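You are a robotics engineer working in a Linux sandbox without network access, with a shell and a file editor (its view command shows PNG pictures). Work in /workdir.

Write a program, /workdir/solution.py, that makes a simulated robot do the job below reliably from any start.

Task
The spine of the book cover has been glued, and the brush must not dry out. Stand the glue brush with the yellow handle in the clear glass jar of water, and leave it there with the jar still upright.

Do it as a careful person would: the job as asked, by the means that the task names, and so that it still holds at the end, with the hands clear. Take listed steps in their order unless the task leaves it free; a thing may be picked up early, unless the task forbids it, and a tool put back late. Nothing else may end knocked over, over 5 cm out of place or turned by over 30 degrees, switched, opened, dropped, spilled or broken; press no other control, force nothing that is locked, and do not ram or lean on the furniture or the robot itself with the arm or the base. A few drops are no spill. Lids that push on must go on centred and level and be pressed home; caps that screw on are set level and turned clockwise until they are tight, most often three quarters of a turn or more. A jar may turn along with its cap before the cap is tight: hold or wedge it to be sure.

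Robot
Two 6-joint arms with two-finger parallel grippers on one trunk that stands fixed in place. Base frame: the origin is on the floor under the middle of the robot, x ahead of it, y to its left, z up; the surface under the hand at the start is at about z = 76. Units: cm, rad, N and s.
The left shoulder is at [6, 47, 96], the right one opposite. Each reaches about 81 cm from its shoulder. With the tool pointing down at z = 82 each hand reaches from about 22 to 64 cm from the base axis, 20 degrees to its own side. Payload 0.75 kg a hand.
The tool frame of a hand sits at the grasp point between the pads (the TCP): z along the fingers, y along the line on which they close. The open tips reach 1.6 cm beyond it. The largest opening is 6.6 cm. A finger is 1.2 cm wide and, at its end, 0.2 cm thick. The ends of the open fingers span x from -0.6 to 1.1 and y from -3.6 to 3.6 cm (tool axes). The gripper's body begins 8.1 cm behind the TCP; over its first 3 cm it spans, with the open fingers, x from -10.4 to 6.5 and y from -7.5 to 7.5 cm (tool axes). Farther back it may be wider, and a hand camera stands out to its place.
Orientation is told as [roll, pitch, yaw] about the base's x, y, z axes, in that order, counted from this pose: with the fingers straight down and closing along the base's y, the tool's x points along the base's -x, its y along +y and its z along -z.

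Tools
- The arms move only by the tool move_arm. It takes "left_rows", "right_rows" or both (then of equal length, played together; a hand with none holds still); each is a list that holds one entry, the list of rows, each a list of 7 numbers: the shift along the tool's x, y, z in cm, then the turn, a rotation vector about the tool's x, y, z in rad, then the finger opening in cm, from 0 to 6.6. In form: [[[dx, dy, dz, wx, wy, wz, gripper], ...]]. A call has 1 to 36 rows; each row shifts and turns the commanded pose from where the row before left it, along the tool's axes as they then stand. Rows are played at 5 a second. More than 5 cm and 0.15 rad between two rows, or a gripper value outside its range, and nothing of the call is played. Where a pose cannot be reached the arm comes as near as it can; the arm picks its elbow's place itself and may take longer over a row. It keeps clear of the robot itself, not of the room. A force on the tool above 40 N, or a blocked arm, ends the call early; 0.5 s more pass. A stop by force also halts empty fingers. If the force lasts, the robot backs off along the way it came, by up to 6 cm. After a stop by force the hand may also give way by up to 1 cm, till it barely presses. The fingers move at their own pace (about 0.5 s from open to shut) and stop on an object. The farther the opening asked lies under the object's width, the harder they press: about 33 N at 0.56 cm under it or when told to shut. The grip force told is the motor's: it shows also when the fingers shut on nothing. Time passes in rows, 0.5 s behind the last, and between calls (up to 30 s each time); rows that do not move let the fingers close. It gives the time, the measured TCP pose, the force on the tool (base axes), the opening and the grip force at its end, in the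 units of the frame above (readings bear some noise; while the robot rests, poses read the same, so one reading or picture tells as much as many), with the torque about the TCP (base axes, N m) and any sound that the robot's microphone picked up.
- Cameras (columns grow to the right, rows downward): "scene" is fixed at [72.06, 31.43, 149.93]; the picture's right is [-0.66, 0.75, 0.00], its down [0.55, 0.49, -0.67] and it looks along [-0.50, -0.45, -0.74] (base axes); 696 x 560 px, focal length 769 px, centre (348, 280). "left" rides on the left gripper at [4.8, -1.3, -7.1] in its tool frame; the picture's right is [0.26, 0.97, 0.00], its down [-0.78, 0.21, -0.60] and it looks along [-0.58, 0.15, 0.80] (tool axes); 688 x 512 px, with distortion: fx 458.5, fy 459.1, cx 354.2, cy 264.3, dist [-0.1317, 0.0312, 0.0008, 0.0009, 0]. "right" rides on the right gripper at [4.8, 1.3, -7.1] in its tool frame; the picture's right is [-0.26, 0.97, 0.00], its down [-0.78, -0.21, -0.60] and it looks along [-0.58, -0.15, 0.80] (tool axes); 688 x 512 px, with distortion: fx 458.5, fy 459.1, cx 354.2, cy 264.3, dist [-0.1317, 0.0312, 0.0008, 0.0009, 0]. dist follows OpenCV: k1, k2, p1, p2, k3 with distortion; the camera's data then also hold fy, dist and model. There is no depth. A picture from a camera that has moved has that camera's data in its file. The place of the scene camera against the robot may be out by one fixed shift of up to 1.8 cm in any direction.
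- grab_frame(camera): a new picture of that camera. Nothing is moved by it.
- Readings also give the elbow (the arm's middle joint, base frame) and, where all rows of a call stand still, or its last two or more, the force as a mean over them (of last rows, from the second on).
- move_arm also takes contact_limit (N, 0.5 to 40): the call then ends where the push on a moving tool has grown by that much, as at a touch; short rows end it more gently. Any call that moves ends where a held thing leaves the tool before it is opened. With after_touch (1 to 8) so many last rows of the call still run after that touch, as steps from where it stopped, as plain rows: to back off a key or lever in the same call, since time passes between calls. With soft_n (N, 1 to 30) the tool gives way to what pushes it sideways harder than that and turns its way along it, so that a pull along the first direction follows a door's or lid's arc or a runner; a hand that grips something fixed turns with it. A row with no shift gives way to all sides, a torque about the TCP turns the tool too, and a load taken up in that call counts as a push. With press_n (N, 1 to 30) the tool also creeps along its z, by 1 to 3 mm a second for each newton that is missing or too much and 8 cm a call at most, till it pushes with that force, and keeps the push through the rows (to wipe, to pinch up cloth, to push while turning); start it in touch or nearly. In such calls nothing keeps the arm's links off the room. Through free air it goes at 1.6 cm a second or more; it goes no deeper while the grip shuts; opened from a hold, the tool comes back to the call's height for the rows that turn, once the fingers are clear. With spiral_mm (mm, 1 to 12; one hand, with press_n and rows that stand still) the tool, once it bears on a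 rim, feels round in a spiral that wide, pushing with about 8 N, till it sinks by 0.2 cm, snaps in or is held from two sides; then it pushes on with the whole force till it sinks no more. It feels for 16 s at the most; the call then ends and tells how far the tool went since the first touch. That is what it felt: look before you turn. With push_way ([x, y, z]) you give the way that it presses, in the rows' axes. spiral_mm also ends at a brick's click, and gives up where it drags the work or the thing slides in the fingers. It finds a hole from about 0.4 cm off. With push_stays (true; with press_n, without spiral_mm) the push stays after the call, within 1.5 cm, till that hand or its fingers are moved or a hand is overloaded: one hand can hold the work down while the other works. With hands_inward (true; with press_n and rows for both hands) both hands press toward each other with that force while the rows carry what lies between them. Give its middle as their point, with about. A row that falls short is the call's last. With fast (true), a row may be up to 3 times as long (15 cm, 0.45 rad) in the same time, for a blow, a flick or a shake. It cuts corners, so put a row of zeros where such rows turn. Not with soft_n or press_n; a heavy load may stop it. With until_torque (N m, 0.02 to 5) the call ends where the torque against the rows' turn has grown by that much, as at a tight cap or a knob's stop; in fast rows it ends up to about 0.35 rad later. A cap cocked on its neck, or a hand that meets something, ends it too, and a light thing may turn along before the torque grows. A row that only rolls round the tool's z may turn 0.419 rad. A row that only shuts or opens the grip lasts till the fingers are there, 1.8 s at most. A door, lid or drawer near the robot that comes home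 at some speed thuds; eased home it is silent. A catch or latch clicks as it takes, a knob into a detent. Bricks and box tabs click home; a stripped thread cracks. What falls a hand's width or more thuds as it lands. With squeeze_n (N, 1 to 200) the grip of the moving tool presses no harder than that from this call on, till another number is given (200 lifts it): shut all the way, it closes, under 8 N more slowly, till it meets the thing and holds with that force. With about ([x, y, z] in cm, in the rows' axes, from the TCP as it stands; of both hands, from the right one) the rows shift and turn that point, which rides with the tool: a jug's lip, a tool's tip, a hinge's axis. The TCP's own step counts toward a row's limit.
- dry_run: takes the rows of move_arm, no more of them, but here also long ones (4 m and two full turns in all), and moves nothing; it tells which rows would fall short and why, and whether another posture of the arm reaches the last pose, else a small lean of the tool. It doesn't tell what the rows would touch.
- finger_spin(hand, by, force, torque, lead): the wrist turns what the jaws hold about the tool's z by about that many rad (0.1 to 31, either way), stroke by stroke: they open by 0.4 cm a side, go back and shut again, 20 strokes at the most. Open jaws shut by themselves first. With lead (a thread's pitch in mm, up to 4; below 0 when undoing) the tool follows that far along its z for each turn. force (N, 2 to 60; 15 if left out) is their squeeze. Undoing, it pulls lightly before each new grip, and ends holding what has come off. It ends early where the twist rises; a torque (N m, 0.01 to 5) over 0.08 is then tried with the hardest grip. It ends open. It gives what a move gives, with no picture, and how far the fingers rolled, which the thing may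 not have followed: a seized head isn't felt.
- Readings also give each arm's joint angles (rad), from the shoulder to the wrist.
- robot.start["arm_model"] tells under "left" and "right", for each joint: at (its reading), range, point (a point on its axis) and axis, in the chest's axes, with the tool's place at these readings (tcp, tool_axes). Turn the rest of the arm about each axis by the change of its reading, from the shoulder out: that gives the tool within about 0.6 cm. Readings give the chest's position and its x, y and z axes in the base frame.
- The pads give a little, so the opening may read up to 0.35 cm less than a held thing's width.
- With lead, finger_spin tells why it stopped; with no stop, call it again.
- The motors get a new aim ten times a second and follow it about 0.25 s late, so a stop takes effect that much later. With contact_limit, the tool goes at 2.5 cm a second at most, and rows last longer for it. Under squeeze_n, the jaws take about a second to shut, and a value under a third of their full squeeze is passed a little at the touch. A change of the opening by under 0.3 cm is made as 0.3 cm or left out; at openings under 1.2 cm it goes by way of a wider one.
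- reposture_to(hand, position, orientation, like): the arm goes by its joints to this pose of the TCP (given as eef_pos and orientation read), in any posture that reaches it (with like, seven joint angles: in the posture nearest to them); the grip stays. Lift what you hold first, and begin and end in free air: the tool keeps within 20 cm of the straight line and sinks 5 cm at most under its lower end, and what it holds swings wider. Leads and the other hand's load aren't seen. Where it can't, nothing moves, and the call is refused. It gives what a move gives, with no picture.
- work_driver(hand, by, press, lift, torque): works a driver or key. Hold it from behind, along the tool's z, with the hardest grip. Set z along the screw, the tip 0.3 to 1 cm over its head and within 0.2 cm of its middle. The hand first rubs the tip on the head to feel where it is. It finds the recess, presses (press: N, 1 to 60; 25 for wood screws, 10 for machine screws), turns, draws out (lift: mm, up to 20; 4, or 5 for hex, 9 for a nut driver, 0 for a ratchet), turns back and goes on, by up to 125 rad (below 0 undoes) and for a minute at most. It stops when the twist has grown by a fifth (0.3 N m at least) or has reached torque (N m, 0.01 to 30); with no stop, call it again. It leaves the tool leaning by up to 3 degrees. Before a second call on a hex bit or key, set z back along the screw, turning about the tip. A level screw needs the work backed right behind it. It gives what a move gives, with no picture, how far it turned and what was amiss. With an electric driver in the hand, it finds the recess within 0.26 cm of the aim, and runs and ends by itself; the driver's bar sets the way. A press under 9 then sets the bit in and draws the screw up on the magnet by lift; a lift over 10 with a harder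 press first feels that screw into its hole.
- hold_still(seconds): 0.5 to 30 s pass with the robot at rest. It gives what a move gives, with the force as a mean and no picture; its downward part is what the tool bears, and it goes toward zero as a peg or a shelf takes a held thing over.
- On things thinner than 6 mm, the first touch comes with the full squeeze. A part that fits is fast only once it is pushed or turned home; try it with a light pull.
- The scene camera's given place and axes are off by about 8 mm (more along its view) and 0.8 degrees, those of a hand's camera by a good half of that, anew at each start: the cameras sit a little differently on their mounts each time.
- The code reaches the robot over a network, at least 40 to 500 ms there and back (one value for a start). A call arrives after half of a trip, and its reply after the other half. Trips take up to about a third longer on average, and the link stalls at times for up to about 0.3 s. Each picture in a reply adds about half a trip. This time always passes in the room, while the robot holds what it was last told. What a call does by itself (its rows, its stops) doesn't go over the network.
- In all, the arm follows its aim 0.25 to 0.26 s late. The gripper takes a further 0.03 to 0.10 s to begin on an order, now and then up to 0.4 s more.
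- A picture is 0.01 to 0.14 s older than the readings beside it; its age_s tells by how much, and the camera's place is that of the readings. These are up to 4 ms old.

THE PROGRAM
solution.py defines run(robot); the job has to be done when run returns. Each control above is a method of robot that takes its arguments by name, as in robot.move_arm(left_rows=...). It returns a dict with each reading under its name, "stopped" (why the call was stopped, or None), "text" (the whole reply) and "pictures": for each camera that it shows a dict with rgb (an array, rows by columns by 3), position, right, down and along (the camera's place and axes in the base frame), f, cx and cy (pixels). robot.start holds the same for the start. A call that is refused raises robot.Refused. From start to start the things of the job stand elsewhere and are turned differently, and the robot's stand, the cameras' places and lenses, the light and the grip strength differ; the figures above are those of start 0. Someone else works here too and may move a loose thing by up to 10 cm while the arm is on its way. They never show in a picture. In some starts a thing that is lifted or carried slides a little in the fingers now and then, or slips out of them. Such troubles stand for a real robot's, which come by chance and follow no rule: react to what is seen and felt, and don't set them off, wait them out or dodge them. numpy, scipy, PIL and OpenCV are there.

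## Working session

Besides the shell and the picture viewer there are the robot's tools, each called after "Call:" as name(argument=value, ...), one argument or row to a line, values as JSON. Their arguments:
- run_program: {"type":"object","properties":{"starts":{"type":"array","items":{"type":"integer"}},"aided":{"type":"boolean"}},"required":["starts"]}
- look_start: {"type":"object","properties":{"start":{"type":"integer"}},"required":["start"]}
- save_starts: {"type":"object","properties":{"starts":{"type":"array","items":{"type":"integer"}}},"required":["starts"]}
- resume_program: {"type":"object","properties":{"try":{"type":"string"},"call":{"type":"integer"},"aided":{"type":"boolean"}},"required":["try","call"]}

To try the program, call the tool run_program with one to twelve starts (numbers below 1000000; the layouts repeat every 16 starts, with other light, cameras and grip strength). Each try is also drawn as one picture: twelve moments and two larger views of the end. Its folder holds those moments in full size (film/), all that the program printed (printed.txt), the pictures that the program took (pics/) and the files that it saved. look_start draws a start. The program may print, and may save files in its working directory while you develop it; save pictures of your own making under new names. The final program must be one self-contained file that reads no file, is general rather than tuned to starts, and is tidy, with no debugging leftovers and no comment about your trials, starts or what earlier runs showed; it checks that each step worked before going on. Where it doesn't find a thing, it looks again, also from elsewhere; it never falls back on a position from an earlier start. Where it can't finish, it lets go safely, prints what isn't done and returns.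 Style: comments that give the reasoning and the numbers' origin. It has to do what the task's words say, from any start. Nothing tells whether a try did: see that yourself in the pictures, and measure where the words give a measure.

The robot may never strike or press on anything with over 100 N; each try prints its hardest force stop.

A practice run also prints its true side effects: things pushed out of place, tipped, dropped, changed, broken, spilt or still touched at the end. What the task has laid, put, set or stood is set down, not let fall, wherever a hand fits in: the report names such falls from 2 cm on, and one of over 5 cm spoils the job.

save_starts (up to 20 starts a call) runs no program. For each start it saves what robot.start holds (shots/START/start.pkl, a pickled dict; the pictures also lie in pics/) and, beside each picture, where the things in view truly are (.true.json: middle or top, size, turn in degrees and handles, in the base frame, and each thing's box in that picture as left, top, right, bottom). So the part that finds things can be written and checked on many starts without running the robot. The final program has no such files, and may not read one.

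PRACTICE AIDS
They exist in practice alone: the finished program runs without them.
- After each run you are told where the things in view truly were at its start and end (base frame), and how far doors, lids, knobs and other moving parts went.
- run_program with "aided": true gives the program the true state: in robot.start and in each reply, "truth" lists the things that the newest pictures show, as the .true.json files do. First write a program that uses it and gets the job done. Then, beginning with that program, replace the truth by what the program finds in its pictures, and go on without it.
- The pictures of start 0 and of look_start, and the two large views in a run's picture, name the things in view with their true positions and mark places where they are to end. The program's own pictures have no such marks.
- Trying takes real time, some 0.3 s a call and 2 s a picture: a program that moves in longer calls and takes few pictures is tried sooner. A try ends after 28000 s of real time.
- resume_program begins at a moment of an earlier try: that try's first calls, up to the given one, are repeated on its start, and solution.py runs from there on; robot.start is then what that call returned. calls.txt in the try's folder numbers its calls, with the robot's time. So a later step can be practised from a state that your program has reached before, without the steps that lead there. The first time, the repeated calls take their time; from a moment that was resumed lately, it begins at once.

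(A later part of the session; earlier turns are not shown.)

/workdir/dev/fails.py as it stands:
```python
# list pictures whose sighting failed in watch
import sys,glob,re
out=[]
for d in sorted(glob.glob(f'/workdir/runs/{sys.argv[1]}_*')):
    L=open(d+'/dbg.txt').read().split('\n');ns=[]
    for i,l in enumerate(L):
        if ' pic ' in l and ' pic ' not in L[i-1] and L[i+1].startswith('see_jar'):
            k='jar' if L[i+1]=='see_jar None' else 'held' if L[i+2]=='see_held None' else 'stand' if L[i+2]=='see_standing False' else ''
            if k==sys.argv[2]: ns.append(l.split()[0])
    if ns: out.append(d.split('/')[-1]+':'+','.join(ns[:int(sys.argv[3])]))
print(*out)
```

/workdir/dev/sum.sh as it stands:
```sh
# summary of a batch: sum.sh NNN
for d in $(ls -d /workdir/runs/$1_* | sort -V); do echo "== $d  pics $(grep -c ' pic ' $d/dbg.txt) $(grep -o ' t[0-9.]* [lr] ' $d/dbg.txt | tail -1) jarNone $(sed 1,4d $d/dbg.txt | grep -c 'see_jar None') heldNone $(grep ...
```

View /workdir/dev/m.png

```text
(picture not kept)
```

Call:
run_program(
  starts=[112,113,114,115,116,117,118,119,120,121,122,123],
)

```text
start 112: the program ran to its end; ended at 74 s after 51 calls; force stops 0; side effects: none; picture: runs/018_start112/film.png
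truly, at the start (base frame, cm): glue brush middle [38.4, -13.3, 76.4], turned -157.0 degrees; water jar middle [43.3, 13.0, 80.8], turned 11.0 degrees; eraser middle [58.0, -9.0, 76.6], turned -65.0 degrees; grey board middle [59.5, -25.5, 76.1], turned -4.0 degrees; pencil middle [63.5, -7.5, 76.4], turned -96.0 degrees
truly, at the end (base frame, cm): glue brush middle [45.0, 14.1, 84.2], turned -150.0 degrees; water jar middle [43.3, 13.0, 80.8], turned 11.0 degrees; glue pot middle [60.5, 28.5, 78.3], turned -90.0 degrees; bone folder middle [60.5, 10.2, 76.3], turned -78.0 degrees; ruler middle [58.0, -66.0, 76.1], turned -88.0 degrees; foil sheet middle [72.4, 26.4, 76.1], its own corners [[67.6, 34.0, 76.1], [67.3, 19.0, 76.0], [77.3, 18.9, 76.0], [77.6, 33.8, 76.1]], 100% lying open
truly, parts that move: cover spine turns from 90 (shut) to 0 (open) degrees: -0 at the start, -0 to -0 on the way, -0 at the end; front board turns from 90 (shut) to 0 (open) degrees: 0 at the start, 0 to 0 on the way, 0 at the end
Done: the brush stands in the upright jar.

start 113: the program ran to its end; ended at 86 s after 54 calls; force stops 0; side effects: none; picture: runs/018_start113/film.png
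truly, at the start (base frame, cm): glue brush middle [30.3, -6.2, 76.4], turned -27.0 degrees; water jar middle [44.0, 9.5, 80.8], turned -46.0 degrees; eraser middle [53.0, -9.0, 76.6], turned -65.0 degrees; bone folder middle [55.5, 10.2, 76.3], turned -78.0 degrees; glue pot middle [55.5, 28.5, 78.3], turned -90.0 degrees; grey board middle [54.5, -25.5, 76.1], turned -4.0 degrees; pencil middle [58.5, -7.5, 76.4], turned -96.0 degrees
truly, at the end (base frame, cm): glue brush middle [43.4, 7.5, 84.2], turned 67.0 degrees; water jar middle [44.0, 9.5, 80.8], turned -46.0 degrees; eraser middle [53.0, -9.0, 76.6], turned -65.0 degrees; pencil middle [58.5, -7.5, 76.4], turned -96.0 degrees; cotton rag middle [54.6, 57.4, 77.0], its own corners [[58.4, 61.8, 76.1], [63.7, 55.4, 76.1], [48.1, 49.3, 76.1], [50.7, 60.1, 76.5]], 64% lying open; grey board middle [54.5, -25.5, 76.1], turned -4.0 degrees; sponge middle [56.5, 43.0, 77.5]; bone folder middle [55.5, 10.2, 76.3], turned -78.0 degrees; glue pot middle [55.5, 28.5, 78.3], turned -90.0 degrees
truly, parts that move: front board turns from 90 (shut) to 0 (open) degrees: 0 at the start, 0 to 0 on the way, 0 at the end; cover spine turns from 90 (shut) to 0 (open) degrees: -0 at the start, -0 to -0 on the way, -0 at the end
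Done: the brush stands in the upright jar.

start 114: the program ran to its end; ended at 79 s after 54 calls; force stops 0; side effects: none; picture: runs/018_start114/film.png
truly, at the start (base frame, cm): glue brush middle [29.6, -10.0, 76.4], turned 10.0 degrees; water jar middle [40.3, 6.3, 80.8], turned 122.0 degrees; eraser middle [53.0, -19.0, 76.6], turned -65.0 degrees; glue pot middle [55.5, 18.5, 78.3], turned -90.0 degrees; bone folder middle [55.4, 0.2, 76.3], turned -78.0 degrees; pencil middle [58.5, -17.5, 76.4], turned -96.0 degrees; grey board middle [54.5, -35.5, 76.1], turned -4.0 degrees; sponge middle [56.5, 33.0, 77.5]; foil sheet middle [67.4, 16.5, 76.1], its own corners [[62.6, 24.0, 76.1], [62.3, 9.1, 76.0], [72.3, 8.9, 76.0], [72.5, 23.9, 76.1]], 100% lying open
truly, at the end (base frame, cm): glue brush middle [41.8, 7.7, 84.2], turned -147.0 degrees; water jar middle [40.3, 6.3, 80.8], turned 122.0 degrees; glue pot middle [55.5, 18.5, 78.3], turned -90.0 degrees; cotton rag middle [54.6, 47.4, 77.0], its own corners [[58.4, 51.8, 76.1], [63.7, 45.5, 76.1], [48.1, 39.3, 76.1], [50.7, 50.1, 76.5]], 64% lying open; foil sheet middle [67.4, 16.5, 76.1], its own corners [[62.6, 24.0, 76.1], [62.3, 9.1, 76.0], [72.3, 8.9, 76.0], [72.5, 23.9, 76.1]], 100% lying open; bone folder middle [55.4, 0.2, 76.3], turned -78.0 degrees; grey board middle [54.5, -35.5, 76.1], turned -4.0 degrees; ruler middle [53.0, -76.0, 76.1], turned -88.0 degrees; iron weight middle [67.8, -48.8, 79.9], turned -90.0 degrees
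truly, parts that move: front board turns from 90 (shut) to 0 (open) degrees: 0 at the start, 0 to 0 on the way, 0 at the end; cover spine turns from 90 (shut) to 0 (open) degrees: -0 at the start, -0 to -0 on the way, -0 at the end
Done: the brush stands in the upright jar.

start 115: the program ran to its end; ended at 130 s after 70 calls; force stops 0; side effects: none; picture: runs/018_start115/film.png
truly, at the start (base frame, cm): glue brush middle [41.3, -7.7, 76.4], turned 108.0 degrees; water jar middle [38.3, 16.3, 80.8], turned 127.0 degrees; bone folder middle [60.5, 15.2, 76.3], turned -78.0 degrees; glue pot middle [60.5, 33.5, 78.3], turned -90.0 degrees; eraser middle [58.0, -4.0, 76.6], turned -65.0 degrees
truly, at the end (base frame, cm): glue brush middle [39.6, 17.9, 84.2], turned -136.0 degrees; water jar middle [38.3, 16.3, 80.8], turned 127.0 degrees; glue pot middle [60.5, 33.5, 78.3], turned -90.0 degrees; bone folder middle [60.5, 15.2, 76.3], turned -78.0 degrees; foil sheet middle [72.4, 31.4, 76.1], its own corners [[67.6, 39.0, 76.1], [67.3, 24.0, 76.0], [77.3, 23.9, 76.0], [77.6, 38.8, 76.1]], 100% lying open; ruler middle [58.0, -61.0, 76.1], turned -88.0 degrees; eraser middle [58.0, -4.0, 76.6], turned -65.0 degrees; pencil middle [63.5, -2.5, 76.4], turned -96.0 degrees
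Setback: the brush has moved.
Done: the brush stands in the upright jar.

start 116: the program ran to its end; ended at 75 s after 57 calls; force stops 0; side effects: none; picture: runs/018_start116/film.png
truly, at the start (base frame, cm): glue brush middle [48.1, -17.6, 76.4], turned -93.0 degrees; water jar middle [42.2, 6.9, 80.8], turned -78.0 degrees
truly, at the end (base frame, cm): glue brush middle [41.9, 9.0, 84.2], turned -89.0 degrees; water jar middle [42.2, 6.9, 80.8], turned -78.0 degrees; ruler middle [63.0, -66.0, 76.1], turned -88.0 degrees
truly, parts that move: cover spine turns from 90 (shut) to 0 (open) degrees: -0 at the start, -0 to -0 on the way, -0 at the end
Done: the brush stands in the upright jar.

start 117: the program ran to its end; ended at 87 s after 51 calls; force stops 0; side effects: none; picture: runs/018_start117/film.png
truly, at the start (base frame, cm): glue brush middle [42.0, -13.6, 76.4], turned 78.0 degrees; water jar middle [42.8, 11.9, 80.8], turned 99.0 degrees; eraser middle [63.0, 1.0, 76.6], turned -65.0 degrees; bone folder middle [65.4, 20.2, 76.3], turned -78.0 degrees
truly, at the end (base frame, cm): glue brush middle [44.5, 13.1, 84.2], turned -149.0 degrees; water jar middle [42.8, 11.9, 80.8], turned 99.0 degrees; bone folder middle [65.4, 20.2, 76.3], turned -78.0 degrees; ruler middle [63.0, -56.0, 76.1], turned -88.0 degrees
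Done: the brush stands in the upright jar.

start 118: the program ran to its end; ended at 85 s after 56 calls; force stops 0; side effects: none; picture: runs/018_start118/film.png
truly, at the start (base frame, cm): glue brush middle [40.0, -15.7, 76.4], turned 138.0 degrees; water jar middle [47.6, 13.4, 80.8], turned -105.0 degrees; eraser middle [58.0, -14.0, 76.6], turned -65.0 degrees; glue pot middle [60.5, 23.5, 78.3], turned -90.0 degrees; pencil middle [63.5, -12.5, 76.4], turned -96.0 degrees; bone folder middle [60.4, 5.2, 76.3], turned -78.0 degrees; grey board middle [59.5, -30.5, 76.1], turned -4.0 degrees
truly, at the end (base frame, cm): glue brush middle [47.3, 15.4, 84.1], turned -83.0 degrees; water jar middle [47.6, 13.4, 80.8], turned -104.0 degrees; glue pot middle [60.5, 23.5, 78.3], turned -90.0 degrees; sponge middle [61.5, 38.0, 77.5]; bone folder middle [60.4, 5.2, 76.3], turned -78.0 degrees; foil sheet middle [72.4, 21.5, 76.1], its own corners [[67.6, 29.0, 76.1], [67.3, 14.1, 76.0], [77.3, 13.9, 76.0], [77.5, 28.9, 76.1]], 100% lying open; ruler middle [58.0, -71.0, 76.1], turned -88.0 degrees; grey board middle [59.5, -30.5, 76.1], turned -4.0 degrees
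truly, parts that move: cover spine turns from 90 (shut) to 0 (open) degrees: -0 at the start, -0 to -0 on the way, -0 at the end; front board turns from 90 (shut) to 0 (open) degrees: 0 at the start, 0 to 0 on the way, 0 at the end
Done: the brush stands in the upright jar.

start 119: the program ran to its end; ended at 104 s after 62 calls; force stops 0; side effects: none; picture: runs/018_start119/film.png
truly, at the start (base frame, cm): glue brush middle [40.0, -1.2, 76.4], turned -55.0 degrees; water jar middle [42.1, 13.5, 80.8], turned -169.0 degrees; eraser middle [58.0, -4.0, 76.6], turned -65.0 degrees
truly, at the end (base frame, cm): glue brush middle [40.4, 12.3, 84.2], turned 40.0 degrees; water jar middle [42.1, 13.5, 80.8], turned -169.0 degrees; eraser middle [58.0, -4.0, 76.6], turned -65.0 degrees; pencil middle [63.5, -2.5, 76.4], turned -96.0 degrees; grey board middle [59.5, -20.5, 76.1], turned -4.0 degrees; bone folder middle [60.5, 15.2, 76.3], turned -78.0 degrees; sponge middle [61.5, 48.0, 77.5]; cotton rag middle [59.6, 62.4, 77.0], its own corners [[63.4, 66.8, 76.1], [68.7, 60.4, 76.1], [53.1, 54.3, 76.1], [55.7, 65.1, 76.5]], 64% lying open; glue pot middle [60.5, 33.5, 78.3], turned -90.0 degrees
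truly, parts that move: cover spine turns from 90 (shut) to 0 (open) degrees: -0 at the start, -0 to -0 on the way, -0 at the end; front board turns from 90 (shut) to 0 (open) degrees: 0 at the start, 0 to 0 on the way, 0 at the end
Setback: the brush has moved.
Done: the brush stands in the upright jar.

start 120: the program ran to its end; ended at 75 s after 53 calls; force stops 0; side effects: none; picture: runs/018_start120/film.png
truly, at the start (base frame, cm): glue brush middle [40.4, -39.4, 76.4], turned 155.0 degrees; water jar middle [35.5, -3.4, 80.8], turned -42.0 degrees; cotton rag middle [54.6, 27.4, 77.0], its own corners [[58.4, 31.8, 76.1], [63.7, 25.4, 76.1], [48.1, 19.3, 76.1], [50.7, 30.1, 76.5]], 64% lying open
truly, at the end (base frame, cm): glue brush middle [37.6, -3.7, 84.2], turned 167.0 degrees; water jar middle [35.5, -3.4, 80.8], turned -42.0 degrees; grey board middle [54.5, -55.5, 76.1], turned -4.0 degrees; eraser middle [53.0, -39.0, 76.6], turned -65.0 degrees; pencil middle [58.5, -37.5, 76.4], turned -96.0 degrees; glue pot middle [55.5, -1.5, 78.3], turned -90.0 degrees; iron weight middle [67.8, -68.8, 79.9], turned -90.0 degrees
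truly, parts that move: cover spine turns from 90 (shut) to 0 (open) degrees: -0 at the start, -0 to -0 on the way, -0 at the end; fifth signature turns from 0 (shut) to 175 (open) degrees: -0 at the start, -0 to -0 on the way, -0 at the end; third signature turns from 0 (shut) to 175 (open) degrees: -0 at the start, -0 to -0 on the way, -0 at the end; fourth signature turns from 0 (shut) to 175 (open) degrees: -0 at the start, -0 to -0 on the way, -0 at the end; second signature turns from 0 (shut) to 175 (open) degrees: -0 at the start, -0 to -0 on the way, -0 at the end; front board turns from 90 (shut) to 0 (open) degrees: 0 at the start, 0 to 0 on the way, 0 at the end
Done: the brush stands in the upright jar.

start 121: the program ran to its end; ended at 85 s after 48 calls; force stops 0; side effects: none; picture: runs/018_start121/film.png
truly, at the start (base frame, cm): glue brush middle [48.5, -7.5, 76.4], turned -77.0 degrees; water jar middle [48.8, 17.1, 80.8], turned -141.0 degrees; bone folder middle [60.5, 15.2, 76.3], turned -78.0 degrees; glue pot middle [60.5, 33.5, 78.3], turned -90.0 degrees
truly, at the end (base frame, cm): glue brush middle [50.7, 18.0, 84.2], turned -152.0 degrees; water jar middle [48.8, 17.1, 80.8], turned -141.0 degrees; sponge middle [61.5, 48.0, 77.5]; cotton rag middle [59.6, 62.4, 77.0], its own corners [[63.4, 66.8, 76.1], [68.7, 60.4, 76.1], [53.1, 54.3, 76.1], [55.7, 65.1, 76.5]], 64% lying open; glue pot middle [60.5, 33.5, 78.3], turned -90.0 degrees; eraser middle [58.0, -4.0, 76.6], turned -65.0 degrees; grey board middle [59.5, -20.5, 76.1], turned -4.0 degrees
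truly, parts that move: cover spine turns from 90 (shut) to 0 (open) degrees: -0 at the start, -0 to -0 on the way, -0 at the end; front board turns from 90 (shut) to 0 (open) degrees: 0 at the start, 0 to 0 on the way, 0 at the end; third signature turns from 0 (shut) to 175 (open) degrees: -0 at the start, -0 to -0 on the way, -0 at the end; fifth signature turns from 0 (shut) to 175 (open) degrees: -0 at the start, -0 to -0 on the way, -0 at the end; second signature turns from 0 (shut) to 175 (open) degrees: -0 at the start, -0 to -0 on the way, -0 at the end; fourth signature turns from 0 (shut) to 175 (open) degrees: -0 at the start, -0 to -0 on the way, -0 at the end
Done: the brush stands in the upright jar.

start 122: the program ran to its end; ended at 98 s after 69 calls; force stops 0; side effects: none; picture: runs/018_start122/film.png
truly, at the start (base frame, cm): glue brush middle [31.2, -14.0, 76.4], turned 165.0 degrees; water jar middle [32.2, 11.6, 80.8], turned 114.0 degrees; bone folder middle [55.5, 10.2, 76.3], turned -78.0 degrees; eraser middle [53.0, -9.0, 76.6], turned -65.0 degrees; grey board middle [54.5, -25.5, 76.1], turned -4.0 degrees; glue pot middle [55.5, 28.5, 78.3], turned -90.0 degrees
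truly, at the end (base frame, cm): glue brush middle [33.9, 12.9, 84.2], turned -139.0 degrees; water jar middle [32.2, 11.6, 80.8], turned 114.0 degrees; ruler middle [53.0, -66.0, 76.1], turned -88.0 degrees; bone folder middle [55.5, 10.2, 76.3], turned -78.0 degrees; grey board middle [54.5, -25.5, 76.1], turned -4.0 degrees; press screw middle [74.5, -66.9, 101.7], turned to 0.0 degrees (shut 0.0, open 2925.0); iron weight middle [67.8, -38.8, 79.9], turned -90.0 degrees
truly, parts that move: cover spine turns from 90 (shut) to 0 (open) degrees: -0 at the start, -0 to -0 on the way, -0 at the end; press screw turns from 0 (shut) to 2925 (open) degrees: 0 at the start, 0 to 0 on the way, 0 at the end
Setback: the brush has moved.
Done: the brush stands in the upright jar.

start 123: the program ran to its end; ended at 69 s after 47 calls; force stops 0; side effects: none; picture: runs/018_start123/film.png
truly, at the start (base frame, cm): glue brush middle [35.0, -4.5, 76.4], turned 122.0 degrees; water jar middle [50.7, 39.0, 80.8], turned -111.0 degrees; glue pot middle [65.5, 38.5, 78.3], turned -90.0 degrees; eraser middle [63.0, 1.0, 76.6], turned -65.0 degrees
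truly, at the end (base frame, cm): glue brush middle [50.6, 36.9, 84.2], turned 86.0 degrees; water jar middle [50.7, 39.0, 80.8], turned -111.0 degrees; sponge middle [66.5, 53.0, 77.5]; glue pot middle [65.5, 38.5, 78.3], turned -90.0 degrees; cotton rag middle [64.6, 67.4, 77.0], its own corners [[68.4, 71.8, 76.1], [73.7, 65.4, 76.1], [58.1, 59.3, 76.1], [60.7, 70.1, 76.5]], 64% lying open
Done: the brush stands in the upright jar.
```

```bash
cd /workdir && sh dev/sum.sh 018 | grep "^==\|fit_held n1\|handier" | cut -c18-160
```

```text
018_start112  pics 16  t72.8 r  jarNone 0 heldNone 0 standFalse 0 lie 0.1 0.2 0.2 0.3 0.4 0.4 
018_start113  pics 18  t85.3 r  jarNone 3 heldNone 1 standFalse 0 lie 0.5 0.9 1.1 1.1 1.1 1.1 
t 0.34 side-1 tilt23 sw2 grip10.1
018_start114  pics 16  t78.6 r  jarNone 0 heldNone 0 standFalse 0 lie 0.5 0.7 0.9 1.0 1.1 1.1 
018_start115  pics 23  t128.3 r  jarNone 2 heldNone 0 standFalse 0 lie 0.3 0.6 16.0 0.3 0.5 0.8 0.8 0.9 0.9 
018_start116  pics 19  t74.7 r  jarNone 3 heldNone 0 standFalse 0 lie 0.2 0.4 0.5 0.6 0.6 0.6 
018_start117  pics 16  t85.6 r  jarNone 0 heldNone 0 standFalse 0 lie 0.3 0.4 0.6 0.7 0.7 0.8 
018_start118  pics 18  t83.9 r  jarNone 0 heldNone 0 standFalse 0 lie 0.9 1.1 1.0 1.0 1.0 1.2 
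018_start119  pics 20  t103.3 l  jarNone 1 heldNone 0 standFalse 0 lie 0.1 0.3 13.3 0.5 0.6 0.7 1.0 1.1 1.3 
018_start120  pics 18  t74.6 l  jarNone 1 heldNone 0 standFalse 1 lie 0.6 0.6 0.7 0.6 0.7 0.7 
018_start121  pics 16  t83.2 l  jarNone 0 heldNone 0 standFalse 0 lie 0.3 1.3 1.7 1.8 1.8 1.8 
018_start122  pics 23  t97.2 r  jarNone 1 heldNone 0 standFalse 0 lie 0.2 0.5 0.6 14.2 0.2 0.5 0.7 0.7 0.7 0.7 
018_start123  pics 16  t68.5 l  jarNone 0 heldNone 0 standFalse 0 lie 0.1 0.4 0.5 0.6 0.7 0.8 
```

```bash
cd /workdir && cp dev/sol.py dev/sol_v018.py; python3 dev/fails.py 018 jar 4; python3 dev/fails.py 018 held 4; python3 dev/fails.py 018 stand 4; sed -n '/pic scene/,$p' runs/018_start113/dbg.txt | cut -c1-170 | head -50
```

```text
018_start113:39,41,52 018_start115:54 018_start116:27,34,40 018_start120:31
018_start113:37
018_start120:50
  27 pic scene 
see_jar [44.56  8.08 79.05] 0.49
see_held [6.0, 2.2, 18.6]
plan_post [-13.14 -22.77  28.43]
  28 t48.2 r n20 [35.73, -6.64, 99.85] lag [-0.15 -0.48  0.19] F [-9.7, -11.8, -1.9] w 6.6   
  29 pic right 
see_jar [44.33  9.28 75.53] 0.68
see_held [6.0, 2.2]
  30 t50.0 l n1 [43.73, 7.38, 103.51] lag [ 0.12 -0.06  0.13] F [-9.2, 4.9, -0.3] w 0.71   
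fit_held n2 c[ 43.7    7.02 100.85] tip[45.42  9.27 92.  ] yaw53 el72 jar[43.9   9.26 76.  ] rel[-0.2  -2.25 24.85] misfit 0.37 side-1 tilt23 sw2 grip11.3
  31 t52.0 l n5 [42.48, 6.81, 98.77] lag [ 0.23  0.02 -0.01] F [7.4, -4.4, 3.6] w 0.71   
  32 pic scene 
see_jar [44.67  7.99 78.85] 0.45
see_held [6.0, 2.2, 18.6]
  33 pic right 
see_jar [44.31  9.24 75.51] 0.66
see_held [6.0]
  34 t54.5 l n1 [42.45, 6.79, 98.68] lag [ 0.2  0.  -0.1] F [5.2, -2.1, 1.8] w 0.71   
fit_held n2 c[42.45  6.53 95.96] tip[43.91  9.25 87.19] yaw62 el71 jar[43.82  9.25 76.  ] rel[-1.37 -2.73 19.96] misfit 0.33 side-1 tilt23 sw2 grip11.3
lower_into_jar [240.  20.]
  35 t56.6 l n6 [42.19, 6.7, 96.19] lag [ 0.2  -0.05  0.63] F [3.3, -0.1, 5.4] w 0.71   
  36 pic scene 
see_jar [44.6   8.08 79.  ] 0.44
see_held [6.0, 2.2, 18.6]
  37 pic right 
see_jar [44.33  9.31 75.5 ] 0.63
see_held None
plan_post [-16.9  -20.14  28.43]
  38 t59.9 r n3 [31.74, -5.47, 98.75] lag [ 0.13  0.   -0.91] F [7.6, 11.9, -0.1] w 6.6   
  39 pic right 
see_jar None
plan_post [-20.14 -16.9   28.43]
  40 t62.1 r n3 [29.27, -3.46, 99.48] lag [ 0.04 -0.33 -0.18] F [-4.2, -10.4, -4.1] w 6.6   
  41 pic right 
see_jar None
  42 t64.0 l n1 [42.12, 6.71, 95.94] lag [ 0.13 -0.04  0.38] F [0.4, 1.6, 3.6] w 0.71   
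fit_held n1 c[41.9   6.17 94.37] tip[43.56  8.92 85.65] yaw59 el70 jar[44.58  8.22 76.  ] rel[-2.68 -2.05 18.37] misfit 0.34 side-1 tilt23 sw2 grip10.1
  43 t67.2 l n12 [43.87, 7.39, 89.19] lag [-0.06 -0.09  0.37] F [-14.0, 7.9, 3.2] w 0.71   
  44 t68.7 l n3 [44.09, 7.38, 87.99] lag [-0.02 -0.14  0.45] F [-16.1, 9.1, 3.3] w 0.71   
  45 t69.8 l n2 [44.17, 6.99, 87.84] lag [ 0.09 -0.59  1.09] F [6.8, -5.5, 8.9] w 0.71   
  46 pic scene 
jar_has_gone False
  47 t72.4 l n5 [44.27, 7.33, 87.39] lag [ 0.19 -0.25  0.64] F [-1.1, -0.1, 5.1] w 3.62   
  48 t74.8 l n8 [46.6, 12.43, 89.76] lag [-0.24 -0.11 -1.96] F [0.3, -1.2, -8.9] w 3.62   
  49 t76.8 l n6 [48.85, 15.74, 100.89] lag [ 0.18 -0.1  -2.15] F [1.6, -1.3, -6.9] w 3.62   
  50 t81.0 l n17 [34.19, 51.76, 102.74] lag [ 0.46 -0.22 -0.73] F [14.7, 1.4, 3.4] w 6.6   
  51 pic scene 
see_jar [44.19  8.28 79.42] 0.43
see_standing True
  52 pic right 
```

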